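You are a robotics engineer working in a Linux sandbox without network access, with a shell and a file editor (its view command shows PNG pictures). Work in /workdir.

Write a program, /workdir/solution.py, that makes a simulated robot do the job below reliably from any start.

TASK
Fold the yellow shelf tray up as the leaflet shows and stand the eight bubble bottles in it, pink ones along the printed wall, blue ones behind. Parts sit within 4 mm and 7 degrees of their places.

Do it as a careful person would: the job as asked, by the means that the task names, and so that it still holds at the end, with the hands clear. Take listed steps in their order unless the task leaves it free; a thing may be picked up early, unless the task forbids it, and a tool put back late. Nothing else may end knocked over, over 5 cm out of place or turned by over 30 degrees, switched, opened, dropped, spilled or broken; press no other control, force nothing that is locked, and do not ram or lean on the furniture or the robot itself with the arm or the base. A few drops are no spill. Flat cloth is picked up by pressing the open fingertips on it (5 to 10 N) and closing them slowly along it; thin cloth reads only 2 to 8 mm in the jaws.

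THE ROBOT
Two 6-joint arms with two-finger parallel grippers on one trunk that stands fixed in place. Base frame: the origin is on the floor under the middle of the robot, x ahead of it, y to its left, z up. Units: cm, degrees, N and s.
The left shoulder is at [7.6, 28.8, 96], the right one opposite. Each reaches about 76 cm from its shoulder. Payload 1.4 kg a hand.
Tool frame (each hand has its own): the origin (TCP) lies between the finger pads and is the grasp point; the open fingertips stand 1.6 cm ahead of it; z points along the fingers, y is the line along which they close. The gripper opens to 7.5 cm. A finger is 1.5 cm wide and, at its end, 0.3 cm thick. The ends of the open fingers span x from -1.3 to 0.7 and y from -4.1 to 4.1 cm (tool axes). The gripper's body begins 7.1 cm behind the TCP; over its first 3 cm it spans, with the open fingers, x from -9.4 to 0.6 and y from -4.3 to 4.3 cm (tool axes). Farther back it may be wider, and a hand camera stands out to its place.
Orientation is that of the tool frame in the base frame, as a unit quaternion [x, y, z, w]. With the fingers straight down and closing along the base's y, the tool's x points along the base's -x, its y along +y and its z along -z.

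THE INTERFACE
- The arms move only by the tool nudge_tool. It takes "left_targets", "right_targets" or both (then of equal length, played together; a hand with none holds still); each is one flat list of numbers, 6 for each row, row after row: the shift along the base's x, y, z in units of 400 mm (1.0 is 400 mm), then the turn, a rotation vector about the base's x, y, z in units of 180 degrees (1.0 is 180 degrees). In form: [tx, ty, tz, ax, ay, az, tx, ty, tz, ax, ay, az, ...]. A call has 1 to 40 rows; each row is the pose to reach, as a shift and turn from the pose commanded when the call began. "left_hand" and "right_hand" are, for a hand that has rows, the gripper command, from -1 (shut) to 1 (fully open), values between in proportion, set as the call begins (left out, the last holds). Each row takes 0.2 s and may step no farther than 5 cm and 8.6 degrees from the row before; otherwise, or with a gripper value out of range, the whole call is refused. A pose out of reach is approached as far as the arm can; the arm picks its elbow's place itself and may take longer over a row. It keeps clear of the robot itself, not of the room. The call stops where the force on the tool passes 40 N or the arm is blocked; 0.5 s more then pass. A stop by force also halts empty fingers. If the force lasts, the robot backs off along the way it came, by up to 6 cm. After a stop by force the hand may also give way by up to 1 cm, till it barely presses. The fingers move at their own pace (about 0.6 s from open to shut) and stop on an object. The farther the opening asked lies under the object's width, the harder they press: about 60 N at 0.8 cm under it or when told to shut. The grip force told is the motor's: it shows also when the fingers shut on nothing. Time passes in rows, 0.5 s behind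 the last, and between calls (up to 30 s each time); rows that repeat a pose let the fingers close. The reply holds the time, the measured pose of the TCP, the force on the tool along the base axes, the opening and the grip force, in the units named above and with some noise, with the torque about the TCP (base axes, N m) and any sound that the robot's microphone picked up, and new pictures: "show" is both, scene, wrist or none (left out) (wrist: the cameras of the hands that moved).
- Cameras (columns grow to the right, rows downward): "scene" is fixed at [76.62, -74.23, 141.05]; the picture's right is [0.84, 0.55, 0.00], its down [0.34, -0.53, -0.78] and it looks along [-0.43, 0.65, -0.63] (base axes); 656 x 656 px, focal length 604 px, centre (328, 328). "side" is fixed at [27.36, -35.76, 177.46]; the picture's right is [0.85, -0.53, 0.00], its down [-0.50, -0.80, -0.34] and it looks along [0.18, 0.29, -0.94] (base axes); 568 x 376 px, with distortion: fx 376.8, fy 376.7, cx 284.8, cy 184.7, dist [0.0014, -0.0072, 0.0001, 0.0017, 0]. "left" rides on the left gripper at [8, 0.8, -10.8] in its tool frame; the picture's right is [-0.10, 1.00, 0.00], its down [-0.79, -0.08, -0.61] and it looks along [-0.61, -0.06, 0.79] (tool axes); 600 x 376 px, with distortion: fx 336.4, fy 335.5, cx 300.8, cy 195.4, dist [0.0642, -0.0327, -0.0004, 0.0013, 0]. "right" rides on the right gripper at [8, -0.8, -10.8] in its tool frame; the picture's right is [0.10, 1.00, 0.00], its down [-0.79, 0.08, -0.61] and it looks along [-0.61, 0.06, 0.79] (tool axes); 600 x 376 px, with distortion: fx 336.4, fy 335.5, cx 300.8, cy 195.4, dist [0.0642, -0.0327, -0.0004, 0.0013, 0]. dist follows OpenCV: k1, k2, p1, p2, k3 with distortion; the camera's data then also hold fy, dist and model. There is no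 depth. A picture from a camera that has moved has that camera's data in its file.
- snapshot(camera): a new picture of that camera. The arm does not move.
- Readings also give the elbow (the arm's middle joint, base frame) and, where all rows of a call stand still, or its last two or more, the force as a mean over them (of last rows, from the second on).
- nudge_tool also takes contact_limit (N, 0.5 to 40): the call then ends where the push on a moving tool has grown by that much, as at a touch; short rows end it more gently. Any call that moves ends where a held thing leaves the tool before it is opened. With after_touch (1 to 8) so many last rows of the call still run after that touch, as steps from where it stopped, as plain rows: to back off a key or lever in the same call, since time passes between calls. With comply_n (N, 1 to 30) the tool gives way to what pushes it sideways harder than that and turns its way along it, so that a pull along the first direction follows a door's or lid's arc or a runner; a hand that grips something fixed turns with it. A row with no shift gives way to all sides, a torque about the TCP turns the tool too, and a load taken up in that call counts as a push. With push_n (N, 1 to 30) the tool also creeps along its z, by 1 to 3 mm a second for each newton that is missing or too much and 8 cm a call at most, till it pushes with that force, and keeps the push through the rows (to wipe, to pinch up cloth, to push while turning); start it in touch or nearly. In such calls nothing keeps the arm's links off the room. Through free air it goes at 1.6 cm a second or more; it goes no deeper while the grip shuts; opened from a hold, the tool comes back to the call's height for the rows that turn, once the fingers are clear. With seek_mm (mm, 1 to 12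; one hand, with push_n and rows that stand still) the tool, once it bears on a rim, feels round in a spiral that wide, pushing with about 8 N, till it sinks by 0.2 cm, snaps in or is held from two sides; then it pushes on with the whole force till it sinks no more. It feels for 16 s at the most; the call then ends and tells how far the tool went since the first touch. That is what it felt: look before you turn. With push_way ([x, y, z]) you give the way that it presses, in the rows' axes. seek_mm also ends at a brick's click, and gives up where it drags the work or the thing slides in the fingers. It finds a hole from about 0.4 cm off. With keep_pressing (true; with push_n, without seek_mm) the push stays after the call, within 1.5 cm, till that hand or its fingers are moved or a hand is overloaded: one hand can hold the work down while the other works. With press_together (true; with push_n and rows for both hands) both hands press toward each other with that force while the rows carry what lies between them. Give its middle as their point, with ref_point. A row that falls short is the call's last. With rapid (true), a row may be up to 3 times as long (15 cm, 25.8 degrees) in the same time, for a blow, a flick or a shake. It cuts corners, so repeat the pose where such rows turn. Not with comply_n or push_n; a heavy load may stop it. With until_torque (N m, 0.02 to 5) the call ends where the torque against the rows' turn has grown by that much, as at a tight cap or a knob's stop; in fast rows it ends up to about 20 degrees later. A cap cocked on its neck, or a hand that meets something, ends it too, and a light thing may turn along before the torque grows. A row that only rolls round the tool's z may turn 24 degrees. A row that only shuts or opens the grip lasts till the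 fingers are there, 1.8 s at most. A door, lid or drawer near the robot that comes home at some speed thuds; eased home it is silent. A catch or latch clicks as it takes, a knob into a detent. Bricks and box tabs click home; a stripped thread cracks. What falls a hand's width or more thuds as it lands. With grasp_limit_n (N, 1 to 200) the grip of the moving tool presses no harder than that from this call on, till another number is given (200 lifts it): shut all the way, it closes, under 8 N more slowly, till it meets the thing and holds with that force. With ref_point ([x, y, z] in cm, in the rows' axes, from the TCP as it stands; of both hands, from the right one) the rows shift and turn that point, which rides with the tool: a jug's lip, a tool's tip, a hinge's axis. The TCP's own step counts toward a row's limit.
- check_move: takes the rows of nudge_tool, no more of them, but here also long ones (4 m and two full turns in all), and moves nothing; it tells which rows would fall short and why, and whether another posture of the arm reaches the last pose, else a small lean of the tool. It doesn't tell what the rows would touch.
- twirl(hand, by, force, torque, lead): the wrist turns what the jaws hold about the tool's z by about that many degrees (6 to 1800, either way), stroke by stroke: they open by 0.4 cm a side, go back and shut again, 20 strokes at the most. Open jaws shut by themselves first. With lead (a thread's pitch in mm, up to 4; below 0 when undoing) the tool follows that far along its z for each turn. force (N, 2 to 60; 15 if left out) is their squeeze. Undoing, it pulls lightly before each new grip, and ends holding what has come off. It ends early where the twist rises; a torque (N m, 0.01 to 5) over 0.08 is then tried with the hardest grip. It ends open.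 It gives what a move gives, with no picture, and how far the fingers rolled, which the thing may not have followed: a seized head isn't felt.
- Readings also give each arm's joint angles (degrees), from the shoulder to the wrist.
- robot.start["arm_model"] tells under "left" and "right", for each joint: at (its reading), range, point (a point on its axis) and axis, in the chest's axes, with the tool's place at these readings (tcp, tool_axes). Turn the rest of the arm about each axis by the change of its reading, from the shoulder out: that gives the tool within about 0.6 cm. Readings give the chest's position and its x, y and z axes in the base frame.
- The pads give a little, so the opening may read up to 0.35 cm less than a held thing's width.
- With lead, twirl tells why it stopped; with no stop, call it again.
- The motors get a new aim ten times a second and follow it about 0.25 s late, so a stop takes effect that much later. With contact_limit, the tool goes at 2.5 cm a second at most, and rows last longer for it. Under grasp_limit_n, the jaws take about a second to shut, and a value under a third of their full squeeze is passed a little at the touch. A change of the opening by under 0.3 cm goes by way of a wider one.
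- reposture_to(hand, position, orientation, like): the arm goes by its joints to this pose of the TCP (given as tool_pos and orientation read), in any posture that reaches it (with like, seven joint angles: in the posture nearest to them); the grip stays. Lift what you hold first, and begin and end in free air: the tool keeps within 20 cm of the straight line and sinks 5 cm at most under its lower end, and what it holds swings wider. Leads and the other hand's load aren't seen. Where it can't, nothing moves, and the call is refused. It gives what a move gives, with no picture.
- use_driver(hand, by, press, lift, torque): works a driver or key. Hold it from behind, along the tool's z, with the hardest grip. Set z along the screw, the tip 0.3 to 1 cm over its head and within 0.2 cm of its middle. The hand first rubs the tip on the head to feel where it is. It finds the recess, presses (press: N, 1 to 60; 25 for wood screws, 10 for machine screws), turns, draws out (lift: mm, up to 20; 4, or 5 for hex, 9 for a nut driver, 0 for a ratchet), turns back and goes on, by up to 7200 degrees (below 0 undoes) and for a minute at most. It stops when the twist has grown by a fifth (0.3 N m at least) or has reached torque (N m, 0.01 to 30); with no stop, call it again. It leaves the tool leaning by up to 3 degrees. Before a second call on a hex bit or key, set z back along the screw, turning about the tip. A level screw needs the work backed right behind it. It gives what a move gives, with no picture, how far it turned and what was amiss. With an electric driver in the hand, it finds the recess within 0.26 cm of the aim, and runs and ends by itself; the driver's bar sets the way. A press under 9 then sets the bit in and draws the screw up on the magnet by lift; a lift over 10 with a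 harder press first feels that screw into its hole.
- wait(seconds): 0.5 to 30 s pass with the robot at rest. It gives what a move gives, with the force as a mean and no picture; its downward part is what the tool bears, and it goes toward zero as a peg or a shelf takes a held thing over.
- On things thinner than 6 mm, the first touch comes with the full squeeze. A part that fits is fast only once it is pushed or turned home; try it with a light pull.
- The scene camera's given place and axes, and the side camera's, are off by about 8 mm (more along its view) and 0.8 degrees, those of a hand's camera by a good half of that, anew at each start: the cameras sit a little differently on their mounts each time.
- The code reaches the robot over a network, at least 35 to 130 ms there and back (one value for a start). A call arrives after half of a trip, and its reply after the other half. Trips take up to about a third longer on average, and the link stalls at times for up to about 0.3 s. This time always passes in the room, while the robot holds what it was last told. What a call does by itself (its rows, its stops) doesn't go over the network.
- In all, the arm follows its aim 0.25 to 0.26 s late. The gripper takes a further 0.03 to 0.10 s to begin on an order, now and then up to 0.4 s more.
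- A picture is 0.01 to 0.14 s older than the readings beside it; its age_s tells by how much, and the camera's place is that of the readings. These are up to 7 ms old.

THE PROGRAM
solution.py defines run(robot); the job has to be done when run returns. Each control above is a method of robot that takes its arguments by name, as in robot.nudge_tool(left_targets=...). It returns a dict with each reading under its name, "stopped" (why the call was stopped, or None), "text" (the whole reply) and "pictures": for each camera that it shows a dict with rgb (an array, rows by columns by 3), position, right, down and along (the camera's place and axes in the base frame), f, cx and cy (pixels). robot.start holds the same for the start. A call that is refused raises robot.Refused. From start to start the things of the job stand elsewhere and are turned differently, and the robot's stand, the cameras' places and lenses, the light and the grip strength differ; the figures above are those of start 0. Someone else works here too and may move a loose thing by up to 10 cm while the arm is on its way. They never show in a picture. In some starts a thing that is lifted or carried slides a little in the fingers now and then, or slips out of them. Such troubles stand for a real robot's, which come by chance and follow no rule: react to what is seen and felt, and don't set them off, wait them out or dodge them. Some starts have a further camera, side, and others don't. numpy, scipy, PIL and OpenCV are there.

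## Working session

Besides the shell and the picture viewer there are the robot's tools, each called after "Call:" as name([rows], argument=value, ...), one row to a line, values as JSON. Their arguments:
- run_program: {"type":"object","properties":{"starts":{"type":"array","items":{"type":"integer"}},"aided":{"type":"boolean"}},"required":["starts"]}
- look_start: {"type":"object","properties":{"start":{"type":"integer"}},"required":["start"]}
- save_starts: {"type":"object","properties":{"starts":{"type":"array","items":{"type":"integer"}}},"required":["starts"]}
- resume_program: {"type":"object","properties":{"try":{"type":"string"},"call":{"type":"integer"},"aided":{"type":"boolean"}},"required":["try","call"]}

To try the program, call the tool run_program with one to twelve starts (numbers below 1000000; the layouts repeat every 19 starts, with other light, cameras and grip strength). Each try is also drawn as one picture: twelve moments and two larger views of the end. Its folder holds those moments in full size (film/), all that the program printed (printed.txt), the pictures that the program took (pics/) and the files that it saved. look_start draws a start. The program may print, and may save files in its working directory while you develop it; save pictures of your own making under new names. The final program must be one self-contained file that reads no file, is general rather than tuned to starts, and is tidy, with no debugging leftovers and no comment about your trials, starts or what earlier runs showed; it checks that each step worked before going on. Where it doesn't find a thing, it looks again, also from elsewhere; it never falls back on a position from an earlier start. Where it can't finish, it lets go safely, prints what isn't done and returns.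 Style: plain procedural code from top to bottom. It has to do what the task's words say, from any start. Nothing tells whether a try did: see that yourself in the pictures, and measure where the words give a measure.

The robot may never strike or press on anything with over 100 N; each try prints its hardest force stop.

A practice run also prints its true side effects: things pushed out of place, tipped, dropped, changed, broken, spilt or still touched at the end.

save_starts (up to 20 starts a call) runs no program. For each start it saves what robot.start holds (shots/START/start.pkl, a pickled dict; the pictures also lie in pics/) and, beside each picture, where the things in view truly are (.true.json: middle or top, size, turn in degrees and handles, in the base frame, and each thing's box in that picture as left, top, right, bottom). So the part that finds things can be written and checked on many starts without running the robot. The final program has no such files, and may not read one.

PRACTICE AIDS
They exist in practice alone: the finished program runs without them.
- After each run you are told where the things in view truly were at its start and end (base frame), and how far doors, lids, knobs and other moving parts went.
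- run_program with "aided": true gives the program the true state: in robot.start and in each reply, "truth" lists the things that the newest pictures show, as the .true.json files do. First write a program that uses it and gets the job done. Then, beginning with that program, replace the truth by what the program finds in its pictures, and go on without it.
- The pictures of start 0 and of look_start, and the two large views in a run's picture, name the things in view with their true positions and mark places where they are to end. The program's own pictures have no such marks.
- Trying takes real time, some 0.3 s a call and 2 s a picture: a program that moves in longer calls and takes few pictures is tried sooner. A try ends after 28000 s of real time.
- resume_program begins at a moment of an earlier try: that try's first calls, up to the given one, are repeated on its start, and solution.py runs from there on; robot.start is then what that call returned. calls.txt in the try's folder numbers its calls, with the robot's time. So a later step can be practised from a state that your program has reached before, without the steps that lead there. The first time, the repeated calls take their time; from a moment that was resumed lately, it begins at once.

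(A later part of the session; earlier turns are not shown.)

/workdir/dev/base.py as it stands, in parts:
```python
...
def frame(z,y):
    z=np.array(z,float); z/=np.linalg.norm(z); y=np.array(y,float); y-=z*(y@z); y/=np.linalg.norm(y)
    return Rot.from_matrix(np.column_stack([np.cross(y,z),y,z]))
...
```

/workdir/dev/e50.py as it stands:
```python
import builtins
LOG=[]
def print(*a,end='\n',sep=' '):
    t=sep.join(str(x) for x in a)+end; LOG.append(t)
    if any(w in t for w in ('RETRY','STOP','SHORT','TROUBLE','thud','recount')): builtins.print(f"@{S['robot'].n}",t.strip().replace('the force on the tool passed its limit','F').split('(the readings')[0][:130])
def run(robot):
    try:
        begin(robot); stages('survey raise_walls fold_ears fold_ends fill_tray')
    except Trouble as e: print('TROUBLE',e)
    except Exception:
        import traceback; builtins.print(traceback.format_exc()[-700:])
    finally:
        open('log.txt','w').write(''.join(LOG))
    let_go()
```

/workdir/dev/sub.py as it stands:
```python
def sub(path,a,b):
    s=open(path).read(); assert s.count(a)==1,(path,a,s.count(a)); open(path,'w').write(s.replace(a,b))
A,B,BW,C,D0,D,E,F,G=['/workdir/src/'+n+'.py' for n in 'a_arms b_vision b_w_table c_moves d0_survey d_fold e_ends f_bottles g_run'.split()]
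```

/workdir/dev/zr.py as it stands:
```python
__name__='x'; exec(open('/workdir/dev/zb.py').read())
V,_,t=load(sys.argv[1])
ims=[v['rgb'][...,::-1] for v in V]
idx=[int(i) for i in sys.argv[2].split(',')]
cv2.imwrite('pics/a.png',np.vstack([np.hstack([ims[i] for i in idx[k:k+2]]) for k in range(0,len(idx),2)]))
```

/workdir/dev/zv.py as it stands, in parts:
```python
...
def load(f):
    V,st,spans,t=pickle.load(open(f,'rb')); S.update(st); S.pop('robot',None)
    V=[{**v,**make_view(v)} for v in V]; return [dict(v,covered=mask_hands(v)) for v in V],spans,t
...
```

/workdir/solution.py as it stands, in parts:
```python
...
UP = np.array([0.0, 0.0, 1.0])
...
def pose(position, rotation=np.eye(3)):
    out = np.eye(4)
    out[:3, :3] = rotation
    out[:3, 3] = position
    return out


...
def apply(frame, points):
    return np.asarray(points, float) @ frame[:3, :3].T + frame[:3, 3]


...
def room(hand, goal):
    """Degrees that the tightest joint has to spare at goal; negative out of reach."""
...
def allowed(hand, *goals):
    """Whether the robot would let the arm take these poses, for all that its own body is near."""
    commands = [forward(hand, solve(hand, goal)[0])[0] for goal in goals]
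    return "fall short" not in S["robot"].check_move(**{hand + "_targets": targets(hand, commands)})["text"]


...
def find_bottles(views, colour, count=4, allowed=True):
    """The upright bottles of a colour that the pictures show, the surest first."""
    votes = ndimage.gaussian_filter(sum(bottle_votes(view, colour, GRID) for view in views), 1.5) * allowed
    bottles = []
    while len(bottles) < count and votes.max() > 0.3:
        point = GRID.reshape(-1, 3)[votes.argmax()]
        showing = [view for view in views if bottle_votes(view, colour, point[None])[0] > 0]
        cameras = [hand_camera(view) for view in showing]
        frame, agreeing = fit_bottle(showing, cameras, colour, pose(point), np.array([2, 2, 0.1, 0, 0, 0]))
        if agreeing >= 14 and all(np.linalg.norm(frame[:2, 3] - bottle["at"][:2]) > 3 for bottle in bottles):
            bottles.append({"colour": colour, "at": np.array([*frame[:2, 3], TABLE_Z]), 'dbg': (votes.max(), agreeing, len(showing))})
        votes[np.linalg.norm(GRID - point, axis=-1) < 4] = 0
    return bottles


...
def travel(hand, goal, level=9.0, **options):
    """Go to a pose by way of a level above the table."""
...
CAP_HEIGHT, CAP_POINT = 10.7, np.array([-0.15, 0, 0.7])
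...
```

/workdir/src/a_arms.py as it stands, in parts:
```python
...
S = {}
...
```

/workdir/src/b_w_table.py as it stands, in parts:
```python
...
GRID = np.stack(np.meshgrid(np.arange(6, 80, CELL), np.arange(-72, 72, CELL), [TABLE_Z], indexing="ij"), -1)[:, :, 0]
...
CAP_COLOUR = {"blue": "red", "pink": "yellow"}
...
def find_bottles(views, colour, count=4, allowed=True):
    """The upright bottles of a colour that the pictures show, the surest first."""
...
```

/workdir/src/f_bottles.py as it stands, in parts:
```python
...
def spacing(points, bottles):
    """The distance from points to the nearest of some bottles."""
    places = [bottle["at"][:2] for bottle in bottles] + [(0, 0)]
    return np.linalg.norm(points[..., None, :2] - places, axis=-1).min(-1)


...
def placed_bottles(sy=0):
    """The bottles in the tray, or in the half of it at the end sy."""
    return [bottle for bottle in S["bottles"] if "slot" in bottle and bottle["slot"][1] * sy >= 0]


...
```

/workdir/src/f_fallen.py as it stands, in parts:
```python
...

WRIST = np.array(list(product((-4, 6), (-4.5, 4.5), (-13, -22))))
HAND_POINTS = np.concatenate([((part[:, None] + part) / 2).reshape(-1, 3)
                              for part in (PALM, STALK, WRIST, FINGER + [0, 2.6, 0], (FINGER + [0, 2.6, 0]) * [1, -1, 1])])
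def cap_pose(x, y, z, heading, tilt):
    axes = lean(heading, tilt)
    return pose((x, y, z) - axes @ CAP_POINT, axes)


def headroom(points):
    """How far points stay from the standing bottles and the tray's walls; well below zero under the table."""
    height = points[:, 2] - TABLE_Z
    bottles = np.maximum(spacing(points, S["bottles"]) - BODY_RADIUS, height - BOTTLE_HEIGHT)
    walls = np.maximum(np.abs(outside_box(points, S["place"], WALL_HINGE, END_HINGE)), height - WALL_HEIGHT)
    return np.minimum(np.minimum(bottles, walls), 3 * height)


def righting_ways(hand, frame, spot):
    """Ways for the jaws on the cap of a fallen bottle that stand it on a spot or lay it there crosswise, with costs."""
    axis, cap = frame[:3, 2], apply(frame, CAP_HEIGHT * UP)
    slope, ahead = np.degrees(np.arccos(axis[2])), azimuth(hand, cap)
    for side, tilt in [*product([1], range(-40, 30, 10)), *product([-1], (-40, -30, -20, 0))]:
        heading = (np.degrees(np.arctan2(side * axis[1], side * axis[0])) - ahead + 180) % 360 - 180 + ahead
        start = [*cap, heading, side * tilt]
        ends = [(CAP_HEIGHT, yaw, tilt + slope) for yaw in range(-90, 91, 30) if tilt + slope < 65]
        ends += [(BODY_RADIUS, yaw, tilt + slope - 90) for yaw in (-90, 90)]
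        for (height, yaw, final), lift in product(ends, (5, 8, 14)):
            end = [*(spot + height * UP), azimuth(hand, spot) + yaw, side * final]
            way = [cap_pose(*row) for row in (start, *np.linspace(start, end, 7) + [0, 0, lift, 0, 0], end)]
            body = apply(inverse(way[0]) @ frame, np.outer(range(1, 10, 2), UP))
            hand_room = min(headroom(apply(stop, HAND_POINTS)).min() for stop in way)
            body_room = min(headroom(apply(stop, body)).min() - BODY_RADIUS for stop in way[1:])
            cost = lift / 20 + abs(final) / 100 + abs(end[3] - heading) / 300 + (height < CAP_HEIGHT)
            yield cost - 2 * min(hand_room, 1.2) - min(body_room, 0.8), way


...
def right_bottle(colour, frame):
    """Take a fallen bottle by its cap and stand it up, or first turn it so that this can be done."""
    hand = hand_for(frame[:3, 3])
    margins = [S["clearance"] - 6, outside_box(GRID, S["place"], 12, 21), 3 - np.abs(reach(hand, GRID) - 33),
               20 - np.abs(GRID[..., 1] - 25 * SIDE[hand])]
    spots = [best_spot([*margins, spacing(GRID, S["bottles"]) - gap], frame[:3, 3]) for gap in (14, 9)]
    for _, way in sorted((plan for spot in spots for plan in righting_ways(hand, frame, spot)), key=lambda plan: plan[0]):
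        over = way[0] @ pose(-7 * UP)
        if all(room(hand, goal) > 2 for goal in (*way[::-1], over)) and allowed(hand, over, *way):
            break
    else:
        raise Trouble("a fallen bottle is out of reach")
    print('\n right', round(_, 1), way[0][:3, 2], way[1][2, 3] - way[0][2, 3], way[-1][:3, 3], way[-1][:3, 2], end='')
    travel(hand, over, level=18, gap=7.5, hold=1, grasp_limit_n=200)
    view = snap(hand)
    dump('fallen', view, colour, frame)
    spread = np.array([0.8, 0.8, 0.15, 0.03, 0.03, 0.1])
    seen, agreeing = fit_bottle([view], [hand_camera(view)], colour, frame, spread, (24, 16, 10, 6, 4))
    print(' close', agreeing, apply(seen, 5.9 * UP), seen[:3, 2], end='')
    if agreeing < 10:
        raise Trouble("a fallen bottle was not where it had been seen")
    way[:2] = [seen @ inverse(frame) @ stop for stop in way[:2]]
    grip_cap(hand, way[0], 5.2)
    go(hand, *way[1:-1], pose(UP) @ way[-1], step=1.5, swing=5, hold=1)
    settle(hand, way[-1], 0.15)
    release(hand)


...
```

```bash
cd /workdir && cat dev/zb.py; ls runs/127_start33/*.pkl; cat dev/sub.py; cat mk.sh
```

```text
exec(open('/workdir/dev/zv.py').read().split("if __name__")[0])
def drawb(v,cam,frame,colour,box=(170,0,260,340),k=1.5,reach=4):
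    x,y,w,h=box
    rgb=v['rgb'].copy(); rgb[v['covered']>0]//=2
    im=cv2.resize((255*(rgb[y:y+h,x:x+w,::-1]/255.)**.6).astype('u1'),None,fx=k,fy=k,interpolation=cv2.INTER_CUBIC)
    fr=inverse(cam)@frame; T=lambda p:tuple(np.round((p-[x,y]+.5)*k-.5).astype(int))
    for p in project(v,apply(fr,bottle_outline(fr)[0])): cv2.circle(im,T(p),1,(255,255,255),-1)
    pts,found,_=match_bottle(v,fr,colour,reach)
    for p,q in zip(project(v,apply(fr,pts)),found): cv2.line(im,T(p),T(q),(0,0,255),1); cv2.circle(im,T(p),2,(0,255,0),-1)
    return im
if __name__=='__main__':
    ims=[]
    for f in sys.argv[1:]:
        V,(colour,prior),t=load(f); v=V[0]; cam=hand_camera(v)
        frame,n=fit_bottle(V,[cam],colour,prior,np.array([.4,.4,.1,0,0,0]) if "grip" in f else DANGLING)
        B=[b for b in t if 'bottle' in b['name']]; mid=apply(frame,5.9*UP); b=min(B,key=lambda b:np.linalg.norm(b['centre']-mid))
        print(f.split('/')[-1],n,mid-b['centre'],b['tilt'],np.degrees(rotvec(frame[:3,:3]))[:2])
        ims.append(drawb(v,cam,frame,colour))
    while len(ims)%4: ims.append(ims[0]*0)
    cv2.imwrite('pics/a.png',np.vstack([np.hstack(ims[i:i+4]) for i in range(0,len(ims),4)]))
runs/127_start33/fallen_163.pkl
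runs/127_start33/fallen_203.pkl
runs/127_start33/fallen_96.pkl
runs/127_start33/recount_127.pkl
runs/127_start33/recount_152.pkl
runs/127_start33/recount_194.pkl
runs/127_start33/recount_232.pkl
runs/127_start33/recount_257.pkl
runs/127_start33/recount_62.pkl
runs/127_start33/recount_87.pkl
def sub(path,a,b):
    s=open(path).read(); assert s.count(a)==1,(path,a,s.count(a)); open(path,'w').write(s.replace(a,b))
A,B,BW,C,D0,D,E,F,G=['/workdir/src/'+n+'.py' for n in 'a_arms b_vision b_w_table c_moves d0_survey d_fold e_ends f_bottles g_run'.split()]
#!/bin/bash
# mk.sh experiment [checkpoint]
cat src/*.py dev/x_dev.py > solution.py
if [ -n "$2" ]; then python3 -c "
import base64,zlib,sys; print('STATE='+repr(base64.b64encode(zlib.compress(open('$2','rb').read())).decode()))" >> solution.py; fi
cat $1 >> solution.py
```

```bash
cd /workdir && cat src/b_vision.py
```

```text
# ---------------------------------------------------------------- cameras

VIVID = 0.27


def camera_pose(picture):
    axes = np.column_stack([picture["right"], picture["down"], picture["along"]])
    return pose(picture["position"], Rotation.from_matrix(axes).as_matrix())


def project(picture, points):
    """Pixels of points given in the camera's frame."""
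    depth = np.maximum(points[..., 2], 0.5)
    x, y = np.clip(points[..., 0] / depth, -9, 9), np.clip(points[..., 1] / depth, -9, 9)
    k1, k2, p1, p2, k3 = picture.get("dist", np.zeros(5))
    r = np.minimum(x * x + y * y, 1.4)
    gain = 1 + r * (k1 + r * (k2 + r * k3))
    u = picture["f"] * (x * gain + 2 * p1 * x * y + p2 * (r + 2 * x * x)) + picture["cx"]
    v = picture.get("fy", picture["f"]) * (y * gain + p1 * (r + 2 * y * y) + 2 * p2 * x * y)
    return np.stack([u, v + picture["cy"]], -1)


def sample(image, pixels, outside=np.nan):
    return ndimage.map_coordinates(image, [pixels[..., 1], pixels[..., 0]], order=1, cval=outside)


def make_view(picture):
    rgb = picture["rgb"].astype(np.float32)
    red, green, blue = rgb[..., 0], rgb[..., 1], rgb[..., 2]
    view = dict(picture, light=rgb.max(2), pose=camera_pose(picture))
    view["shades"] = cv2.split(np.log(cv2.GaussianBlur(rgb, (0, 0), 0.8) + 15))
    around = cv2.morphologyEx(cv2.GaussianBlur(view["light"], (0, 0), 0.8), cv2.MORPH_CLOSE, np.ones((7, 7)))
    view["yellow"] = cv2.GaussianBlur(0.8 * np.minimum(red, 1.25 * green) - blue, (0, 0), 0.6) / (around + 10)
    view["card"] = (view["yellow"] > 0.27) & (green > 0.55 * red) & (green < 1.05 * red)
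    for colour, strength in (("blue", blue - red), ("pink", np.minimum(red, 1.6 * blue) - green),
                             ("red", red - 0.5 * blue - np.maximum(green, blue))):
        view[colour] = cv2.GaussianBlur(strength / (view["light"] + 15), (0, 0), 0.7)
    view["bottle"] = (np.max([view[colour] for colour in ("blue", "pink", "red")], 0) > VIVID).astype(np.float32)
    return view


def hand_view(hand, reply):
    view = make_view(reply["pictures"][hand])
    view.update(hand=hand, read=reading(hand, reply), gap=reply[hand + "_finger_gap"],
                joints=np.array(reply[hand + "_joint angles"])[JOINTS], bias=S[hand]["bias"],
                other=(tool(OTHER[hand]), reply[OTHER[hand] + "_finger_gap"]))
    if "mount" in S[hand]:
        view["covered"] = mask_hands(view)
    return view


def snap(hand):
    return hand_view(hand, call("nudge_tool", **{hand + "_targets": [0.0] * 6}, show="wrist"))


def hand_camera(view, offsets=None):
    hand = view["hand"]
    return corrected(hand, view["read"], view["joints"], offsets, view["bias"]) @ S[hand]["mount"]


FINGER = np.array([(0.7, 0, 1.7), (-0.8, 0, 1.7), (0.7, 0.4, 1.7), (0.7, 2.5, -5.1), (0.7, 0, -7.1), (0.7, 2.5, -7.1),
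                   (-7, 0, -5.3), (-7, 2, -7.1)])
PALM = np.array([(x, y, z) for x in (-9.4, 0.7) for y in (-4.5, 4.5) for z in (-7.1, -12)])
STALK = np.array([(x, y, z) for x in (0, 10) for y in (-2.3, 2.3) for z in (-9, -14)])


def mask_hands(view):
    """The pixels that the robot's own hands cover."""
    mask, own = np.zeros(view["light"].shape, np.uint8), inverse(S[view["hand"]]["mount"])
    other, other_gap = view["other"]
    for frame, gap, parts in ((own, view["gap"], []), (inverse(hand_camera(view)) @ other, other_gap, [PALM, STALK])):
        for part in parts + [(FINGER + [0, gap / 2, 0]) * [1, side, 1] for side in (1, -1)]:
            points = apply(frame, part)
            if points[:, 2].max() > 3:
                cv2.fillConvexPoly(mask, cv2.convexHull(project(view, points).astype(np.int32)), 1)
    mask[int(project(view, apply(own, [(0.8, -6, -6.6), (0.8, 6, -6.6)]))[:, 1].min()):] = 1
    return cv2.dilate(mask, np.ones((13, 13))).astype(np.float32)


def edge_normals(view, points, tangents, outward):
    """Pixels of edge points given in the camera's frame, with the edges' outward normals."""
    pixels = project(view, points)
    along = project(view, points + 0.02 * tangents) - pixels
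    normals = unit(along[:, ::-1] * [1, -1] + 1e-9)
    side = ((project(view, points + 0.02 * outward) - pixels) * normals).sum(1)
    return pixels, normals * np.where(side < 0, -1, 1)[:, None]


def find_steps(image, pixels, normals, reach, least=-np.inf):
    """The steepest fall of the image along each normal, down to its least value: offset and height."""
    offsets = np.arange(-reach - 2, reach + 2.01, 0.5)
    profile = np.maximum(sample(image, pixels[:, None] + offsets[:, None] * normals[:, None]), least)
    fall = np.nan_to_num(profile[:, :-4] - profile[:, 4:])
    best = np.clip((fall * (1 - 0.3 * np.abs(offsets[2:-2]) / (reach + 1))).argmax(1), 1, fall.shape[1] - 2)
    before, peak, after = (fall[np.arange(len(best)), best + i] for i in (-1, 0, 1))
    fine = np.clip(0.5 * (before - after) / np.minimum(before - 2 * peak + after, -1e-6), -1, 1)
    offset = offsets[best + 2] + 0.5 * fine
    return offset, np.where(np.abs(offset) <= reach, peak, 0)


FINGER_EDGES = (
    ((0.6, 0.33, 1.3), (0.61, 0.76, -1.12), np.linspace(0.1, 0.85, 8), (0, 1, 0)),
    ((0.61, 0.76, -1.12), (0.63, 2.4, -5.11), np.linspace(0.1, 0.7, 6), (0, 1, 0)),
    ((0.6, 0.0, 1.6), (0.6, 0.2, 1.6), np.linspace(0.4, 0.8, 4), (0.6, 0, 0.8)),
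    ((-1.01, 0.0, 1.2), (-4.32, 0.18, -2.5), np.linspace(0.1, 0.9, 6), (0, -1, 0)),
)


def fit_mount(views):
    """The hand camera's pose in the tool's frame, from the outline of the open fingers."""
    nominal = inverse(views[0]["read"]) @ views[0]["pose"]
    points, tangents, outward = [], [], []
    for a, b, shares, normal in FINGER_EDGES:
        a, b = np.array(a), np.array(b)
        for mirror in ([1, 1, 1], [1, -1, 1]):
            points += list((a + shares[:, None] * (b - a) + [0, views[0]["gap"] / 2, 0]) * mirror)
            tangents += [(b - a) * mirror] * len(shares)
            outward += [np.array(normal) * mirror] * len(shares)
    points, tangents, outward = np.array(points), np.array(tangents), np.array(outward)
    dark = -np.minimum(np.max([view["light"] for view in views], 0), 140)

    def mount(x):
        return pose(nominal[:3, 3] + x[:3], from_rotvec(x[3:]) @ nominal[:3, :3])

    x = np.zeros(6)
    for reach in (30, 18, 10, 5, 3):
        to_camera = inverse(mount(x))
        axes = to_camera[:3, :3].T
        pixels, normals = edge_normals(views[0], apply(to_camera, points), tangents @ axes, outward @ axes)
        offset, height = find_steps(dark, pixels, normals, reach)
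        found = pixels + offset[:, None] * normals

        def misfit(x):
            error = ((project(views[0], apply(inverse(mount(x)), points)) - found) * normals).sum(1)
            return np.r_[error[height > 20], x[:3] / 2, x[3:] / (0.002 if reach > 5 else 0.015)]

        x = least_squares(misfit, x, loss="cauchy", f_scale=reach / 4).x
    return mount(x), (np.abs(offset[height > 20]) < 1).sum()


# ---------------------------------------------------------------- the tray's shape

CARD = 0.3
WALL_HINGE, WALL_EDGE = 5.44, 10.35
EAR_HINGE, EAR_EDGE = 10.2, 15.24
END_HINGE, TOP_HINGE, INNER_HINGE, INNER_EDGE = 10.52, 15.43, 16.11, 20.82


def make_panels():
    """Each panel's parent, hinge point, hinge axis and outline on the flat blank."""
    panels = {"floor": (None, None, None, np.array([(1, 1), (-1, 1), (-1, -1), (1, -1)]) * (WALL_HINGE, END_HINGE))}
    for sx in (1, -1):
        outline = [(WALL_HINGE, -10.3), (WALL_EDGE, -10.3), (WALL_EDGE, 10.3), (WALL_HINGE, 10.3)]
        panels["wall", sx] = ("floor", (sx * WALL_HINGE, 0), (0, -sx, 0), np.array(outline) * (sx, 1))
        for sy in (1, -1):
            outline = [(5.65, EAR_HINGE), (10.15, EAR_HINGE), (9.98, 12.73), (8.55, EAR_EDGE), (6.0, EAR_EDGE), (5.65, 14.9)]
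            panels["ear", sx, sy] = (("wall", sx), (0, sy * EAR_HINGE), (sy, 0, 0), np.array(outline) * (sx, sy))
    for sy in (1, -1):
        parent = "floor"
        for name, near, far, near_width, far_width in (
                ("outer", END_HINGE, TOP_HINGE, 5.45, 5.45), ("top", TOP_HINGE, INNER_HINGE, 5.2, 5.2),
                ("inner", INNER_HINGE, INNER_EDGE, 5.18, 4.89)):
            outline = [(-near_width, near), (near_width, near), (far_width, far), (-far_width, far)]
            panels[name, sy] = (parent, (0, sy * near), (sy, 0, 0), np.array(outline) * (1, sy))
            parent = (name, sy)
    return panels


def make_edge_points(panels):
    """Points along all panel edges and slot rims: panel, place, tangent, outward way, kind."""
    outlines = [(name, panel[3], False) for name, panel in panels.items()]
    slot = np.array([(1.72, 9.65), (3.99, 9.65), (3.99, 10.1), (1.72, 10.1)])
    outlines += [("floor", slot * (sx, sy), True) for sx in (1, -1) for sy in (1, -1)]
    rows = []
    for name, outline, is_slot in outlines:
        for a, b in zip(outline, np.roll(outline, -1, 0)):
            tangent = unit(b - a)
            normal = np.array([tangent[1], -tangent[0]])
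            normal *= np.sign(normal @ (a - outline.mean(0))) * (-1 if is_slot else 1)
            creased = (a[1] == b[1] and abs(a[1]) not in (EAR_EDGE, INNER_EDGE)) or abs(a[0]) == abs(b[0]) == WALL_HINGE
            kind = SLOT if is_slot else CREASE if creased else CUT
            count = int(np.linalg.norm(b - a) / 0.5 + 0.5)
            for share in (np.arange(count) + 1) / (count + 1):
                point = a + share * (b - a)
                on_tab = name[0] == "inner" and abs(point[1]) > INNER_EDGE - 0.01 and 1.6 < abs(point[0]) < 4.1
                if not on_tab:
                    rows.append([list(panels).index(name), *point, CARD / 2, *tangent, 0, *normal, 0, kind])
    rows = np.array(rows)
    return rows[:, 0].astype(int), rows[:, 1:4], rows[:, 4:7], rows[:, 7:10], rows[:, 10]


CUT, CREASE, SLOT = range(3)
PANELS = make_panels()
FOLDS = list(PANELS)[1:]
EDGE_PANEL, EDGE_POINT, EDGE_TANGENT, EDGE_OUTWARD, EDGE_KIND = make_edge_points(PANELS)


def panel_frames(angles):
    """For each panel, the map from the flat blank to the tray folded by these angles."""
    frames = {"floor": np.eye(4)}
    for name in FOLDS:
        parent, point, axis, _ = PANELS[name]
        point, swing = np.array([*point, CARD / 2]), turn(axis, angles[name])
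        frames[name] = frames[parent] @ pose(point - swing @ point, swing)
    return frames


def outlines(angles):
    frames = panel_frames(angles)
    return [apply(frames[name], np.c_[panel[3], np.full(len(panel[3]), CARD / 2)]) for name, panel in PANELS.items()]


def borne_by(names):
    """Which edge points move when one of these creases folds."""
    moving = set(names)
    for name in FOLDS:
        if PANELS[name][0] in moving:
            moving.add(name)
    return np.array([name in moving for name in PANELS])[EDGE_PANEL]


def tray_frame(place):
    return pose((place[0], place[1], TABLE_Z), rot_z(place[2]))


def panel_maps(to_camera, angles):
    return to_camera @ np.array(list(panel_frames(angles).values()))


def carry(maps, vectors, shift=1):
    return np.einsum("nij,nj->ni", maps[:, :3, :3], vectors) + shift * maps[:, :3, 3]


def card_depth(maps, points):
    """Depth of the nearest panel on the camera's ray through each point."""
    nearest = np.full(len(points), np.inf)
    for frame, (_, _, _, outline) in zip(maps, PANELS.values()):
        eye, rays = inverse(frame)[:3, 3], points @ frame[:3, :3]
        share = (CARD / 2 - eye[2]) / (rays[:, 2] + 1e-9)
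        hits = (eye[:2] + share[:, None] * rays[:, :2])[:, None] - outline
        sides = np.roll(outline, -1, 0) - outline
        turns = hits[..., 0] * sides[:, 1] - hits[..., 1] * sides[:, 0]
        inside = ((turns > 0).all(1) | (turns < 0).all(1)) & (share > 0)
        nearest = np.where(inside, np.minimum(nearest, share * points[:, 2]), nearest)
    return nearest


def match_edges(view, to_camera, angles, reach, chosen=slice(None)):
    """Pair the rims of the panels' faces with the picture's; also tells how many should show."""
    maps = panel_maps(to_camera, angles)
    panel, kind, flat = EDGE_PANEL[chosen], EDGE_KIND[chosen], EDGE_POINT[chosen]
    facing = -(unit(carry(maps[panel], flat)) * maps[panel, :3, 2]).sum(1)
    printed = (panel == list(PANELS).index(("wall", -1))) & (facing < 0.1)
    flat = flat + np.where(printed, 1, np.sign(facing))[:, None] * UP * CARD / 2
    points, outward = carry(maps[panel], flat), carry(maps[panel], EDGE_OUTWARD[chosen], 0)
    away = np.where(printed[:, None], -maps[panel, :3, 2], outward)
    pixels, normals = edge_normals(view, points, carry(maps[panel], EDGE_TANGENT[chosen], 0), away)
    pixel = points[:, 2] / view["f"]
    step = np.c_[normals, np.zeros(len(normals))] * (0.2 + 3 * pixel[:, None])
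    outline = np.isinf(card_depth(maps, points + np.where(printed[:, None], -step, step)))
    cut_shows = (kind == CUT) & (-(unit(points) * outward).sum(1) * CARD > 1.5 * pixel)
    expected = (outline | cut_shows | ((kind == SLOT) & (reach <= 10))) & (np.abs(facing) > 0.1)
    expected = np.where(printed, cut_shows & ~outline, expected & ((kind != CREASE) | (facing < 0)))
    expected &= (card_depth(maps, points) > points[:, 2] - 0.5) & (points[:, 2] > 3)
    offset, height = find_steps(view["yellow"], pixels, normals, reach, np.where(printed, 0.25, -1)[:, None])
    found = pixels + offset[:, None] * normals
    expected &= (sample(view["covered"], pixels, 1) < 0.5) & (sample(view["bottle"], pixels - 2 * normals, 1) < 0.5)
    good = expected & (height > np.where(printed, 0.05, 0.08)) & (sample(view["covered"], found, 1) < 0.5)
    good &= (sample(view["bottle"], found + 2 * normals, 1) < 0.5)
    good &= sample(view["yellow"], found - 2 * normals, 0) > 0.3
    return (panel[good], flat[good], found[good], normals[good]), expected.sum()


def edge_misfit(view, to_camera, angles, matches):
    panel, flat, found, normals = matches
    return ((project(view, carry(panel_maps(to_camera, angles)[panel], flat)) - found) * normals).sum(1)


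def top_view(view, z, xs, ys):
    """The card mask as seen on a level plane: 1 card, -1 something else, 0 unseen or dark."""
    grid = np.stack([*np.meshgrid(xs, ys), np.full((len(ys), len(xs)), z)], -1)
    points = apply(inverse(hand_camera(view)), grid)
    image = np.where(view["card"], 1.0, np.where(view["light"] > 70, -1.0, 0.0))
    return (sample(image, project(view, points), 0) * (points[..., 2] > 3)).astype(np.float32)


def search_tray(views):
    """Rough place of the tray as it is folded now, and the share of it that the views show."""
    cell, half = 0.5, 48
    xs, ys = np.arange(-10, 100, cell), np.arange(-65, 65, cell)
    shapes, best = outlines(S["angles"]), (-np.inf, None)
    level = TABLE_Z + np.concatenate(shapes)[:, 2].mean()
    votes = np.clip(sum(top_view(view, level, xs, ys) for view in views), -0.5, 1)
    for yaw in np.arange(-90, 90, 1.5):
        stencil = np.zeros((2 * half + 1,) * 2, np.float32)
        for shape in shapes:
            cv2.fillPoly(stencil, [np.round(((shape @ rot_z(yaw).T)[:, :2] / cell + half) * 16).astype(np.int32)], 1, shift=4)
        rim = cv2.dilate(stencil, np.ones((7, 7))) - stencil
        scores = cv2.matchTemplate(votes, stencil - 0.7 * rim, cv2.TM_CCORR) / stencil.sum()
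        _, score, _, (column, row) = cv2.minMaxLoc(scores)
        if score > best[0]:
            best = (score, np.array([xs[column + half], ys[row + half], yaw]))
    return best[1], best[0]


def shifted(camera, x, about):
    """The camera turned by x[3:] about a point and moved by x[:3]."""
    swing = from_rotvec(x[3:6])
    return pose(about - swing @ about + x[:3], swing) @ camera


def sight(view, camera):
    """Correct a camera's pose on the flat blank; gives it in the tray's frame, with a weight for its errors."""
    tray, flat, x = tray_frame(S["place"]), dict.fromkeys(FOLDS, 0.0), np.zeros(6)

    def misfit(x):
        to_camera = inverse(shifted(camera, x, tray[:3, 3])) @ tray
        return np.r_[edge_misfit(view, to_camera, flat, matches), x[:3] * reach / 8, x[3:] * reach * 4]

    for reach in (25, 15, 8, 4, 3):
        matches = match_edges(view, inverse(shifted(camera, x, tray[:3, 3])) @ tray, flat, reach)[0]
        fit = least_squares(misfit, x, loss="cauchy", f_scale=reach / 4)
        x = fit.x
    lever = np.eye(6)
    lever[:3, 3:] = np.cross(np.eye(3), tray[:3, 3] - camera[:3, 3]).T
    spread = 3 * np.linalg.inv(fit.jac.T @ fit.jac) + lever @ np.diag(np.repeat([0.08, 0.003], 3) ** 2) @ lever.T
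    return {"view": view, "camera": inverse(tray) @ shifted(camera, x, tray[:3, 3]),
            "weight": np.linalg.inv(np.linalg.cholesky(spread)), "agreeing": (np.abs(fit.fun[:-6]) < 1.5).sum()}


def calibrate(sightings):
    """Fit both arms' joint errors and the blank's place to sightings of it; gives the misfit that is left."""
    def misfit(x):
        offsets, tray = dict(zip(HANDS, x[3:].reshape(2, -1))), tray_frame(x)
        out = [(offsets[hand] - USUAL_OFFSETS) / OFFSET_SPREAD for hand in HANDS]
        for sighting in sightings:
            view = sighting["view"]
            error = hand_camera(view, offsets[view["hand"]]) @ inverse(tray @ sighting["camera"])
            out.append(sighting["weight"] @ np.r_[apply(error, tray[:3, 3]) - tray[:3, 3], rotvec(error[:3, :3])])
        return np.concatenate(out)

    fit = least_squares(misfit, np.r_[S["place"], S["left"]["offsets"], S["right"]["offsets"]], loss="soft_l1", f_scale=2)
    S["place"] = fit.x[:3]
    S["left"]["offsets"], S["right"]["offsets"] = fit.x[3:].reshape(2, -1)
    return np.sqrt(np.mean(fit.fun[len(fit.x) - 3:] ** 2))


def soften(errors):
    """Errors reshaped so that, once squared, the large ones count for little."""
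    return np.sign(errors) * np.sqrt(np.log1p(errors ** 2))


def fit_tray(views, cameras, reaches, chosen=slice(None)):
    """Refine the tray's place and folds; gives the cameras as corrected and the share of edges that agree."""
    prior = np.r_[S["place"], [S["angles"][name] for name in FOLDS], np.zeros(6 * len(views))]
    slack = [2.0 if S["angles"][name] else 0.0 for name in FOLDS]
    spread = np.r_[3, 3, 10, slack, [0.2, 0.2, 0.3, 0.02, 0.02, 0.01] * len(views)]

    def unpack(x):
        tray, nudges = tray_frame(x), x[3 + len(FOLDS):].reshape(-1, 6)
        moved = [shifted(camera, nudge, tray[:3, 3]) for camera, nudge in zip(cameras, nudges)]
        return moved, [inverse(camera) @ tray for camera in moved], dict(zip(FOLDS, x[3:]))

    def errors(x):
        _, frames, angles = unpack(x)
        return np.concatenate([edge_misfit(view, frame, angles, match)
                               for view, frame, (match, _) in zip(views, frames, matches)])

    def misfit(z):
        return np.r_[0.5 * soften(errors(prior + z * spread) / scale), z]

    z = np.zeros(len(prior))
    for reach in reaches:
        _, frames, angles = unpack(prior + z * spread)
        matches = [match_edges(view, frame, angles, reach, chosen) for view, frame in zip(views, frames)]
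        scale = max(0.7, reach / 4)
        z = least_squares(misfit, z, max_nfev=6).x
    x = prior + z * spread
    moved, _, S["angles"] = unpack(x)
    S["place"] = x[:3]
    return moved, (np.abs(errors(x)) < 1.5).sum() / max(40, sum(count for _, count in matches))


def best_guess(views, cameras, guesses):
    """Of some sets of crease angles, the one that the pictures bear out best."""
    chosen = borne_by(guesses[0])

    def score(guess):
        angles, total = {**S["angles"], **guess}, 0
        for view, camera in zip(views, cameras):
            frame = inverse(camera) @ tray_frame(S["place"])
            matches, count = match_edges(view, frame, angles, 7, chosen)
            total += np.exp(-edge_misfit(view, frame, angles, matches) ** 2 / 30).sum() - 0.4 * count
        return total

    return max(guesses, key=score)


def span(name, low, high):
    return [{name: angle + 0.01} for angle in np.arange(low, high, 2.5)]


def track(views, guesses=None):
    """Update the tray's place and folds; creases that may have moved far are picked from guesses."""
    cameras = [hand_camera(view) for view in views]
    if guesses:
        moved, _ = fit_tray(views, cameras, (24, 14, 8, 4), ~borne_by(guesses[0]))
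        S["angles"].update(best_guess(views, moved, guesses))
    return fit_tray(views, cameras, (14, 8, 4, 3) if guesses else (24, 14, 8, 4, 3))[1]


def look(*hands, guesses=None):
    return track([snap(hand) for hand in hands], guesses)
```

```bash
cd /workdir && cat > dev/zg.py <<'E'
__name__='x'; exec(open('/workdir/dev/zb.py').read())
for f in sys.argv[1:]:
    V,_,t=load(f); placed=placed_bottles(); S['bottles']=placed; free=spacing(GRID,placed)>3.5
    print(f)
    for c in CAP_COLOUR:
        for b in find_bottles(V,c,4-sum(b['colour']==c for b in placed),free): print('  ',c,b['at'][:2],np.array(b['dbg']))
    print([(b['centre'],b['tilt'],b['yaw']) for b in t or [] if 'bottle' in b['name']])
E
python3 dev/zg.py runs/127_start33/recount_257.pkl runs/127_start33/recount_232.pkl; python3 dev/zr.py runs/127_start33/recount_257.pkl 2,3,6,7
```

```text
runs/127_start33/recount_257.pkl
   blue [ 36.86 -35.98] [  2.47 123.     3.  ]
   blue [ 26.62 -20.16] [ 1.76 91.    3.  ]
   blue [38.81 44.35] [ 1.58 80.    2.  ]
   pink [51.62 30.  ] [  2.86 147.     4.  ]
   pink [ 49.26 -18.2 ] [ 1.58 68.    2.  ]
   pink [53.35 49.24] [ 1.11 73.    2.  ]
   pink [ 34.56 -11.76] [ 0.4 20.   2. ]
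[([-22.5, 25.8, 2.1], 90, 98.0), ([26.6, -20.0, 79.9], 0, 32.0), ([38.8, 44.2, 79.9], 0, -153.0), ([36.9, -35.8, 79.9], 0, 128.0), ([34.0, -13.7, 76.1], 90, 6.0), ([51.7, 29.9, 79.9], 0, 14.0), ([49.3, -18.3, 79.9], 0, -18.0), ([53.3, 49.0, 79.9], 0, 21.0)]
runs/127_start33/recount_232.pkl
   blue [ 36.89 -35.96] [  2.47 123.     3.  ]
   blue [ 26.61 -20.12] [ 1.79 90.    3.  ]
   blue [38.79 44.33] [ 1.59 80.    2.  ]
   pink [51.62 30.02] [  2.95 165.     5.  ]
   pink [ 49.26 -18.23] [ 1.62 68.    2.  ]
   pink [ 34.79 -21.13] [  1.59 111.     3.  ]
   pink [53.35 49.22] [ 1.13 71.    2.  ]
[([-22.5, 25.8, 2.1], 90, 98.0), ([26.6, -20.0, 79.9], 0, 32.0), ([38.8, 44.2, 79.9], 0, -153.0), ([36.9, -35.8, 79.9], 0, 128.0), ([34.7, -21.2, 79.9], 0, -70.0), ([51.7, 29.9, 79.9], 0, 14.0), ([49.3, -18.3, 79.9], 0, -18.0), ([53.3, 49.0, 79.9], 0, 21.0)]
```

View /workdir/pics/a.png

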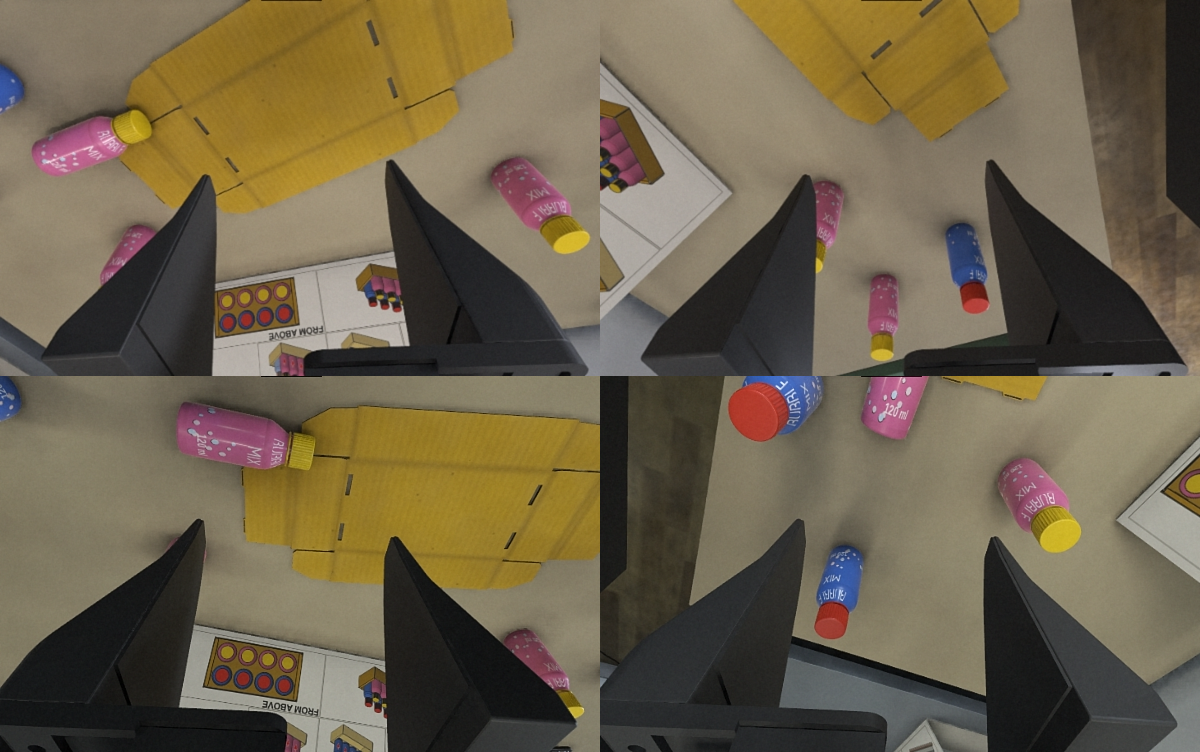

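```bash
cd /workdir && cat > /tmp/ed.py <<'E'
exec(open('dev/sub.py').read())
FF='/workdir/src/f_fallen.py'
sub(BW,"if agreeing >= 14 and all(np.linalg.norm(frame[:2, 3] - bottle[\"at\"][:2]) > 3 for bottle in bottles):",
 "new = all(np.linalg.norm(frame[:2, 3] - bottle[\"at\"][:2]) > 3 for bottle in bottles)\n        if new and agreeing >= (14 if len(showing) < 2 else 28):")
sub(FF,"WRIST = np.array(list(product((-4, 6), (-4.5, 4.5), (-13, -22))))","WRIST = np.array(list(product((-6, 8), (-6, 6), (-13, -24))))")
sub(FF,"""    return pose((x, y, z) - axes @ CAP_POINT, axes)""","""    return pose((x, y, z) - axes @ CAP_POINT, axes)""")
sub(FF,"""            hand_room = min(headroom(apply(stop, HAND_POINTS)).min() for stop in way)""",
"""            free = [stop @ pose(-back * UP) for stop in (way[0], way[-1]) for back in (3.5, 7)]
            hand_room = min(headroom(apply(stop, HAND_POINTS)).min() for stop in way + free)""")
sub(FF,"""        if all(room(hand, goal) > 2 for goal in (*way[::-1], over)) and allowed(hand, over, *way):""",
"""        if all(room(hand, goal) > 2 for goal in (way[-1] @ pose(-5.5 * UP), *way[::-1], over)) and allowed(hand, over, *way):""")
sub(FF,"travel(hand, over, level=18, gap=7.5","travel(hand, over, level=21, gap=7.5")
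E
python3 /tmp/ed.py && ./mk.sh dev/e50.py && python3 -c "import ast;ast.parse(open('solution.py').read())"; cat src/d_fold.py
```

```text
# ---------------------------------------------------------------- long walls

WALL_HEIGHT = WALL_EDGE - WALL_HINGE


def on_wall(sx, y, angle, height=WALL_HEIGHT):
    angle = np.radians(angle)
    return np.array([sx * (WALL_HINGE + height * np.cos(angle)), y, CARD / 2 + height * np.sin(angle)])


def astride(hand, sx, roll):
    """Jaws across a long wall, leaning to the hand's own side and rolled outward."""
    return rot_y(roll * sx) @ lean(-90 * SIDE[hand], 35)


def fingertip(hand, sx, gap):
    """The tip of the finger on the side sx of a hand astride a long wall."""
    return TIP + [0, sx * SIDE[hand] * gap / 2, 0]


def touch_wall_edge(hand, sx, y, roll):
    axes, outer = astride(hand, sx, roll), fingertip(hand, sx, 7.2)
    travel(hand, at((sx * 11, y, 0.8), axes, outer), level=2.5, gap=7.2, hold=1, grasp_limit_n=200)
    for z in (0.25, 0.0, -0.25):
        push(hand, (sx * 11, y, z), axes, outer, (0, 0, -3), hold=2)
        if S["reply"][hand + "_force"][2] > 8:
            break
    for force in (5, 7):
        push(hand, where(hand, outer) - [sx * 0.7, 0, 0], axes, outer, (-sx * force, 0, -2))
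        note('touch', hand, tip=outer)
        if sx * where(hand, outer)[0] < WALL_EDGE + 0.25:
            break


def prise_wall(hand, sx, y):
    """One finger pins the floor while the other lifts the wall's edge, to give the crease a first set."""
    touch_wall_edge(hand, sx, y, 5)
    inner, force = fingertip(hand, -sx, 7.2), (-sx * 10, 0, -19)
    push(hand, [*where(hand, inner)[:2], 0.2], astride(hand, sx, 2), inner, (-sx * 7, 0, -13), swing=1)
    for roll in (1, 0, -3, -6, -9, -12, -15, -18, -21, -24, -26):
        inner = fingertip(hand, -sx, jaw_gap(hand))
        press(hand, astride(hand, sx, roll), inner, force, swing=1.2, gap=0, grasp_limit_n=11, hold=1 if roll > -6 else 5)
        if jaw_gap(hand) < 5:
            break
    else:
        wait(5)
        note(roll, hand)
        press(hand, astride(hand, sx, -12), inner, (-sx * 5, 0, -15), swing=2)
    press(hand, astride(hand, sx, -5), inner, (0, 0, -5), swing=3, gap=7.5)
    rise(hand, 1, hold=1)
    note('rest', hand, True)


def sweep_wall(hand, sx, y):
    """Carry the edge of a wall that stands clear of the table up its arc."""
    touch_wall_edge(hand, sx, y, 10)
    outer, angle = fingertip(hand, sx, 7.2), 20
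    for _ in range(16):
        place = [on_wall(sx, y, min(angle + 20, 85))[0], y, min(on_wall(sx, y, angle + 14)[2] - 1.4, 3.0)]
        axes = astride(hand, sx, min(10, (90 - angle) / 4))
        push(hand, place, axes, outer, (-sx * min(7, 9 - angle / 14), 0, 3 - angle / 30), step=0.3, hold=3)
        reach = sx * where(hand, outer)[0] - WALL_HINGE - 1.5 * sx * axes[0, 2] - 0.1
        angle = max(angle + 3, np.degrees(np.arccos(np.clip(reach / WALL_HEIGHT, -1, 1))))
        note(round(angle), hand)
        if angle > 76:
            break
    wait(3)
    push(hand, on_wall(sx, y, 90, 2.2) - [sx * 1.6, 0, 0], astride(hand, sx, 0), force=(-sx * 2, 0, -1))
    note('back', hand)


def pinch_wall(hand, sx, y, angle):
    push(hand, on_wall(sx, y, angle, 2.0), astride(hand, sx, 90 - angle), force=(0, 0, -2), step=0.3,
         gap=0, grasp_limit_n=70, hold=6)
    note('pinch', hand, tip=TIP)
    if not 0.08 < jaw_gap(hand) < 0.8:
        raise Trouble("the wall is not in the jaws")
    S["angles"]["wall", sx] = wall_in_hand(hand, sx)
    S["holder"], S[hand]["holds"] = (hand, sx), True
    note_grasp()


def wall_in_hand(hand, sx):
    """Take the tray's place from the wall in the jaws; gives the wall's angle."""
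    held = inverse(tray()) @ tool(hand)
    normal, point = held[:3, 1] * np.sign(held[0, 1]), apply(held, TIP)
    yaw = np.degrees(np.arctan2(normal[1], normal[0]))
    foot = point + rot_z(yaw) @ [(point[2] - CARD / 2) * normal[2] / np.hypot(*normal[:2]), 0, 0]
    middle = foot - rot_z(yaw) @ [sx * WALL_HINGE, foot[1], 0]
    S["place"] = np.array([*apply(tray(), middle)[:2], S["place"][2] + yaw])
    return 90 + sx * np.degrees(np.arcsin(normal[2]))


def about_hinge(sx, degrees):
    """The motion that folds a long wall further by some degrees."""
    point, swing = np.array([sx * WALL_HINGE, 0, CARD / 2]), rot_y(-sx * degrees)
    return tray() @ pose(point - swing @ point, swing) @ inverse(tray())


def bear(hand, goal, force, **options):
    """Go to a pose while leaning with a force given in the tray's axes."""
    go(hand, goal, bias=bias_for(hand, goal, tray()[:3, :3] @ np.array(force, float)), **options)


def holder_axes(hand, sx):
    """How the other hand leans while it holds the floor for a hand that raises a wall."""
    choices = [lean(0, tilt + 8 * sx, 25 * SIDE[hand]) for tilt in (7, 12, 17, 22, 27)]
    return max(choices, key=lambda axes: min(15, *(room(OTHER[hand], at((0, 0, z), axes)) for z in (0, 9))))


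def hold_floor(hand, axes, force):
    travel(hand, at((0, 0, 1.4), axes), gap=0, grasp_limit_n=200)
    push(hand, (0, 0, CARD), axes, force=(0, 0, -9))
    press(hand, axes, TIP, force)


def lift_wall(hand, sx):
    """Bring a wall that still lies low upright and into the jaws, while the other hand holds the floor."""
    name, y, place, axes = ("wall", sx), 5.5 * SIDE[hand], S["place"], holder_axes(hand, sx)
    hold_floor(OTHER[hand], axes, (3 * sx, 0, -12))
    for _ in range(8):
        travel(hand, at((sx * 8, y, 6), astride(hand, sx, 5)), level=18 if where(hand)[2] > 15 else 6, gap=7.2, hold=1)
        if look(hand, guesses=span(name, 0, 45)) < 0.35 or np.linalg.norm((S["place"] - place)[:2]) > 2.5:
            raise Trouble("the tray has moved")
        if S["angles"][name] > 15:
            break
        prise_wall(hand, sx, y)
    press(OTHER[hand], axes, TIP, (3 * sx, 0, -17))
    sweep_wall(hand, sx, y)
    pinch_wall(hand, sx, y, 90)
    travel(OTHER[hand], rest_pose(OTHER[hand]))


def raise_wall(hand, sx):
    """Raise a long wall, bring the tray to where the arm has room, and bend the wall on until it stays upright."""
    name = ("wall", sx)
    inspect(hand, span(name, 0, 110), sx)
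    if S["angles"][name] < 45:
        lift_wall(hand, sx)
    else:
        take_wall(hand, sx, 5.5)
    move_tray(S["bending place"])
    for angle in (105, 120, 132, 140, 147):
        set_tray(angle, 7, step=0.4)
        note(angle, hand)
    wait(8)
    drop_wall()
    S["angles"].update({("ear", sx, sy): -8.0 for sy in (1, -1)})
    S["angles"]["wall", -sx] = min(S["angles"]["wall", -sx], 73.0)
    inspect(hand, span(name, 0, 110), sx)
    if S["angles"][name] < 78:
        raise Trouble("a long wall did not stay up")


def free_margin(place, points):
    """How far the table stays free round some points of a tray at a place, up to what is needed."""
    return min(3.0, clearance(apply(tray_frame(place), np.c_[points, np.zeros(len(points))])).min())


def roomiest(y, yaw, points):
    """The place for the tray, within the arms' best reach, that leaves these points the most free table."""
    places = [np.array([x, y, yaw], float) for x in range(36, 45)]
    return max(places, key=lambda place: free_margin(place, points) - 0.1 * abs(place[0] - 41))


def plan_walls():
    """Choose the hand that raises the walls, the wall to begin with, and where to do the rest."""
    plans = []
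    for hand in HANDS:
        for sx in (-1, 1):
            side, y = SIDE[hand], 5.5 * SIDE[hand]
            poses = [at((sx * 8, y, 8), astride(hand, sx, 5)),
                     at((sx * 11, y, 0), astride(hand, sx, 10), fingertip(hand, sx, 7.2)),
                     at((sx * 4.5, y, 0.2), astride(hand, sx, -21), fingertip(hand, -sx, 6))]
            holding = at((0, 0, 0), holder_axes(hand, sx))
            spare = min(room(OTHER[hand], holding), *(room(hand, goal) for goal in poses))
            flat = [(-sx * x, sy * y) for x, y in ((11.5, 5.5), (10.2, 12.7), (8.5, 15.2), (5, 21), (-5, 21), (-5.5, 15)) for sy in (1, -1)]
            place = roomiest(-4 * side, 17 * side, flat)
            margins = [free_margin(stop, flat) for stop in np.linspace(S["place"], place, 5)]
            score = min(spare, 18) / 3 + 2 * free_margin(S["place"], [(sx * 11.5, y)]) + margins[-1] + 2 * np.mean(margins)
            score -= 20 * (not allowed(hand, *poses)) + abs(place[2] - S["place"][2]) / 40
            print(hand, sx, round(spare), place, np.round(margins,1), round(score,1))
            plans.append((score, hand, sx, place))
    _, hand, sx, S["bending place"] = max(plans, key=lambda plan: plan[0])
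    S["work"] = roomiest(0, 0, [(sx * x, sy * y) for x, y in ((9, 14), (7, 24)) for sx in (1, -1) for sy in (1, -1)])
    return hand, sx


# ---------------------------------------------------------------- holding the tray by a long wall

def take_wall(hand, sx, out=4.0):
    """Grip a raised wall, with the jaws as nearly along it as the arm can reach."""
    y, angle = out * SIDE[hand], S["angles"]["wall", sx]
    for roll in np.linspace(90 - angle, -5, 6):
        axes = astride(hand, sx, roll)
        above = at(on_wall(sx, y, angle, 2.0) + 4.5 * rot_y(sx * roll) @ UP, axes)
        if room(hand, above) > 5:
            break
    travel(hand, above, gap=4.5 + (90 - angle - roll) / 25, grasp_limit_n=200)
    push(hand, on_wall(sx, y, angle, 2.0), axes, step=1.0)
    pinch_wall(hand, sx, y, 90 - roll)


def note_grasp():
    """Remember how the holding hand sits on its wall, as if that stood upright."""
    hand, sx = S["holder"]
    S["grasp"] = inverse(tray()) @ about_hinge(sx, 90 - S["angles"]["wall", sx]) @ tool(hand)


def holding_pose():
    sx = S["holder"][1]
    return about_hinge(sx, S["angles"]["wall", sx] - 90) @ tray() @ S["grasp"]


def set_tray(angle, force=8, step=1.2):
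    """Press the tray on the table at its place, with the wall in the hand at an angle."""
    hand, sx = S["holder"]
    S["angles"]["wall", sx] = angle
    bear(hand, holding_pose(), (0, 0, -force), step=step, swing=3, hold=1)


def move_tray(place):
    set_tray(88, 3)
    S["place"] = np.array(place, float)
    set_tray(88, 3)


def feel_tray():
    """Let the tray's place follow the hand that holds it."""
    now, meant = tool(S["holder"][0]), holding_pose()
    yaw = np.degrees(rotvec(now[:3, :3] @ meant[:3, :3].T)[2])
    middle = apply(now, TIP) + rot_z(yaw) @ (tray()[:3, 3] - apply(meant, TIP))
    S["place"] = np.array([*middle[:2], S["place"][2] + yaw])


def drop_wall():
    set_tray(87, 2, step=0.6)
    feel_tray()
    hand, _ = S.pop("holder")
    S[hand]["holds"] = False
    go(hand, aim(hand), gap=3.5, hold=2)
    rise(hand, 7)


# ---------------------------------------------------------------- ears

def on_ear(sx, sy, angle):
    """Where the fingertip stands to hold an ear at an angle, and the way it pushes."""
    frame = panel_frames({**S["angles"], ("ear", sx, sy): angle})["ear", sx, sy]
    way = unit(frame[:3, 2] * [1, 1, 0])
    touch = apply(frame, (sx * (WALL_HINGE + 4.0), sy * (EAR_HINGE + 3.2), 0))
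    middle = touch - way * (1.4 * abs(way[0]) + 0.8 * abs(way[1]))
    return np.array([middle[0], middle[1] - sy * 0.4, touch[2] - 2.4]), way


def bend_ear(hand, sx, goal):
    sy, axes, point = SIDE[hand], lean(0, 15 + 5 * sx, -15 * SIDE[hand]), np.array([0.05, 0, 1.6])
    angles = np.arange(-30, 181, 5)
    places = np.array([on_ear(sx, sy, angle)[0] for angle in angles])
    travel(hand, at(places[0], axes, point), level=9, gap=0, grasp_limit_n=200)
    S["angles"]["ear", sx, sy] = 45.0
    go(hand, *[at(place, axes, point) for place in places[2:26:2]], step=1.0)
    target = 100
    for _ in range(9):
        feel_tray()
        angle = angles[np.linalg.norm(places[:, :2] - where(hand, point)[:2], axis=1).argmin()]
        note(angle, hand)
        if angle >= goal:
            break
        target = min(target + 18, goal + 50, angle + 50)
        place, way = on_ear(sx, sy, min(target, goal + 5))
        push(hand, place, axes, point, way * (2 + max(0, target - goal) / 12), step=0.5)
    wait(7)
    note('held', hand)
    go(hand, *[at(on_ear(sx, sy, angle)[0], axes, point) for angle in (120, 100, 70)], step=0.8, hold=1)
    rise(hand, 6)
    note('rest', hand, True)


def fold_ear(hand, sx):
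    """Push an ear in at the hand's own end, while the other hand holds its wall."""
    name = ("ear", sx, SIDE[hand])
    inspect(hand, span(name, -15, 150) if S["angles"][name] > 15 else None, sx)
    take_wall(OTHER[hand], sx)
    move_tray(S["work"])
    set_tray(86)
    inspect(hand, sx=sx)
    for goal in (142 - 3 * sx, 150, 155):
        if S["angles"][name] < 80:
            bend_ear(hand, sx, goal)
            inspect(hand, span(name, -15, 150), sx)
    drop_wall()
    if S["angles"][name] < 75:
        raise Trouble("an ear did not stay in")
```

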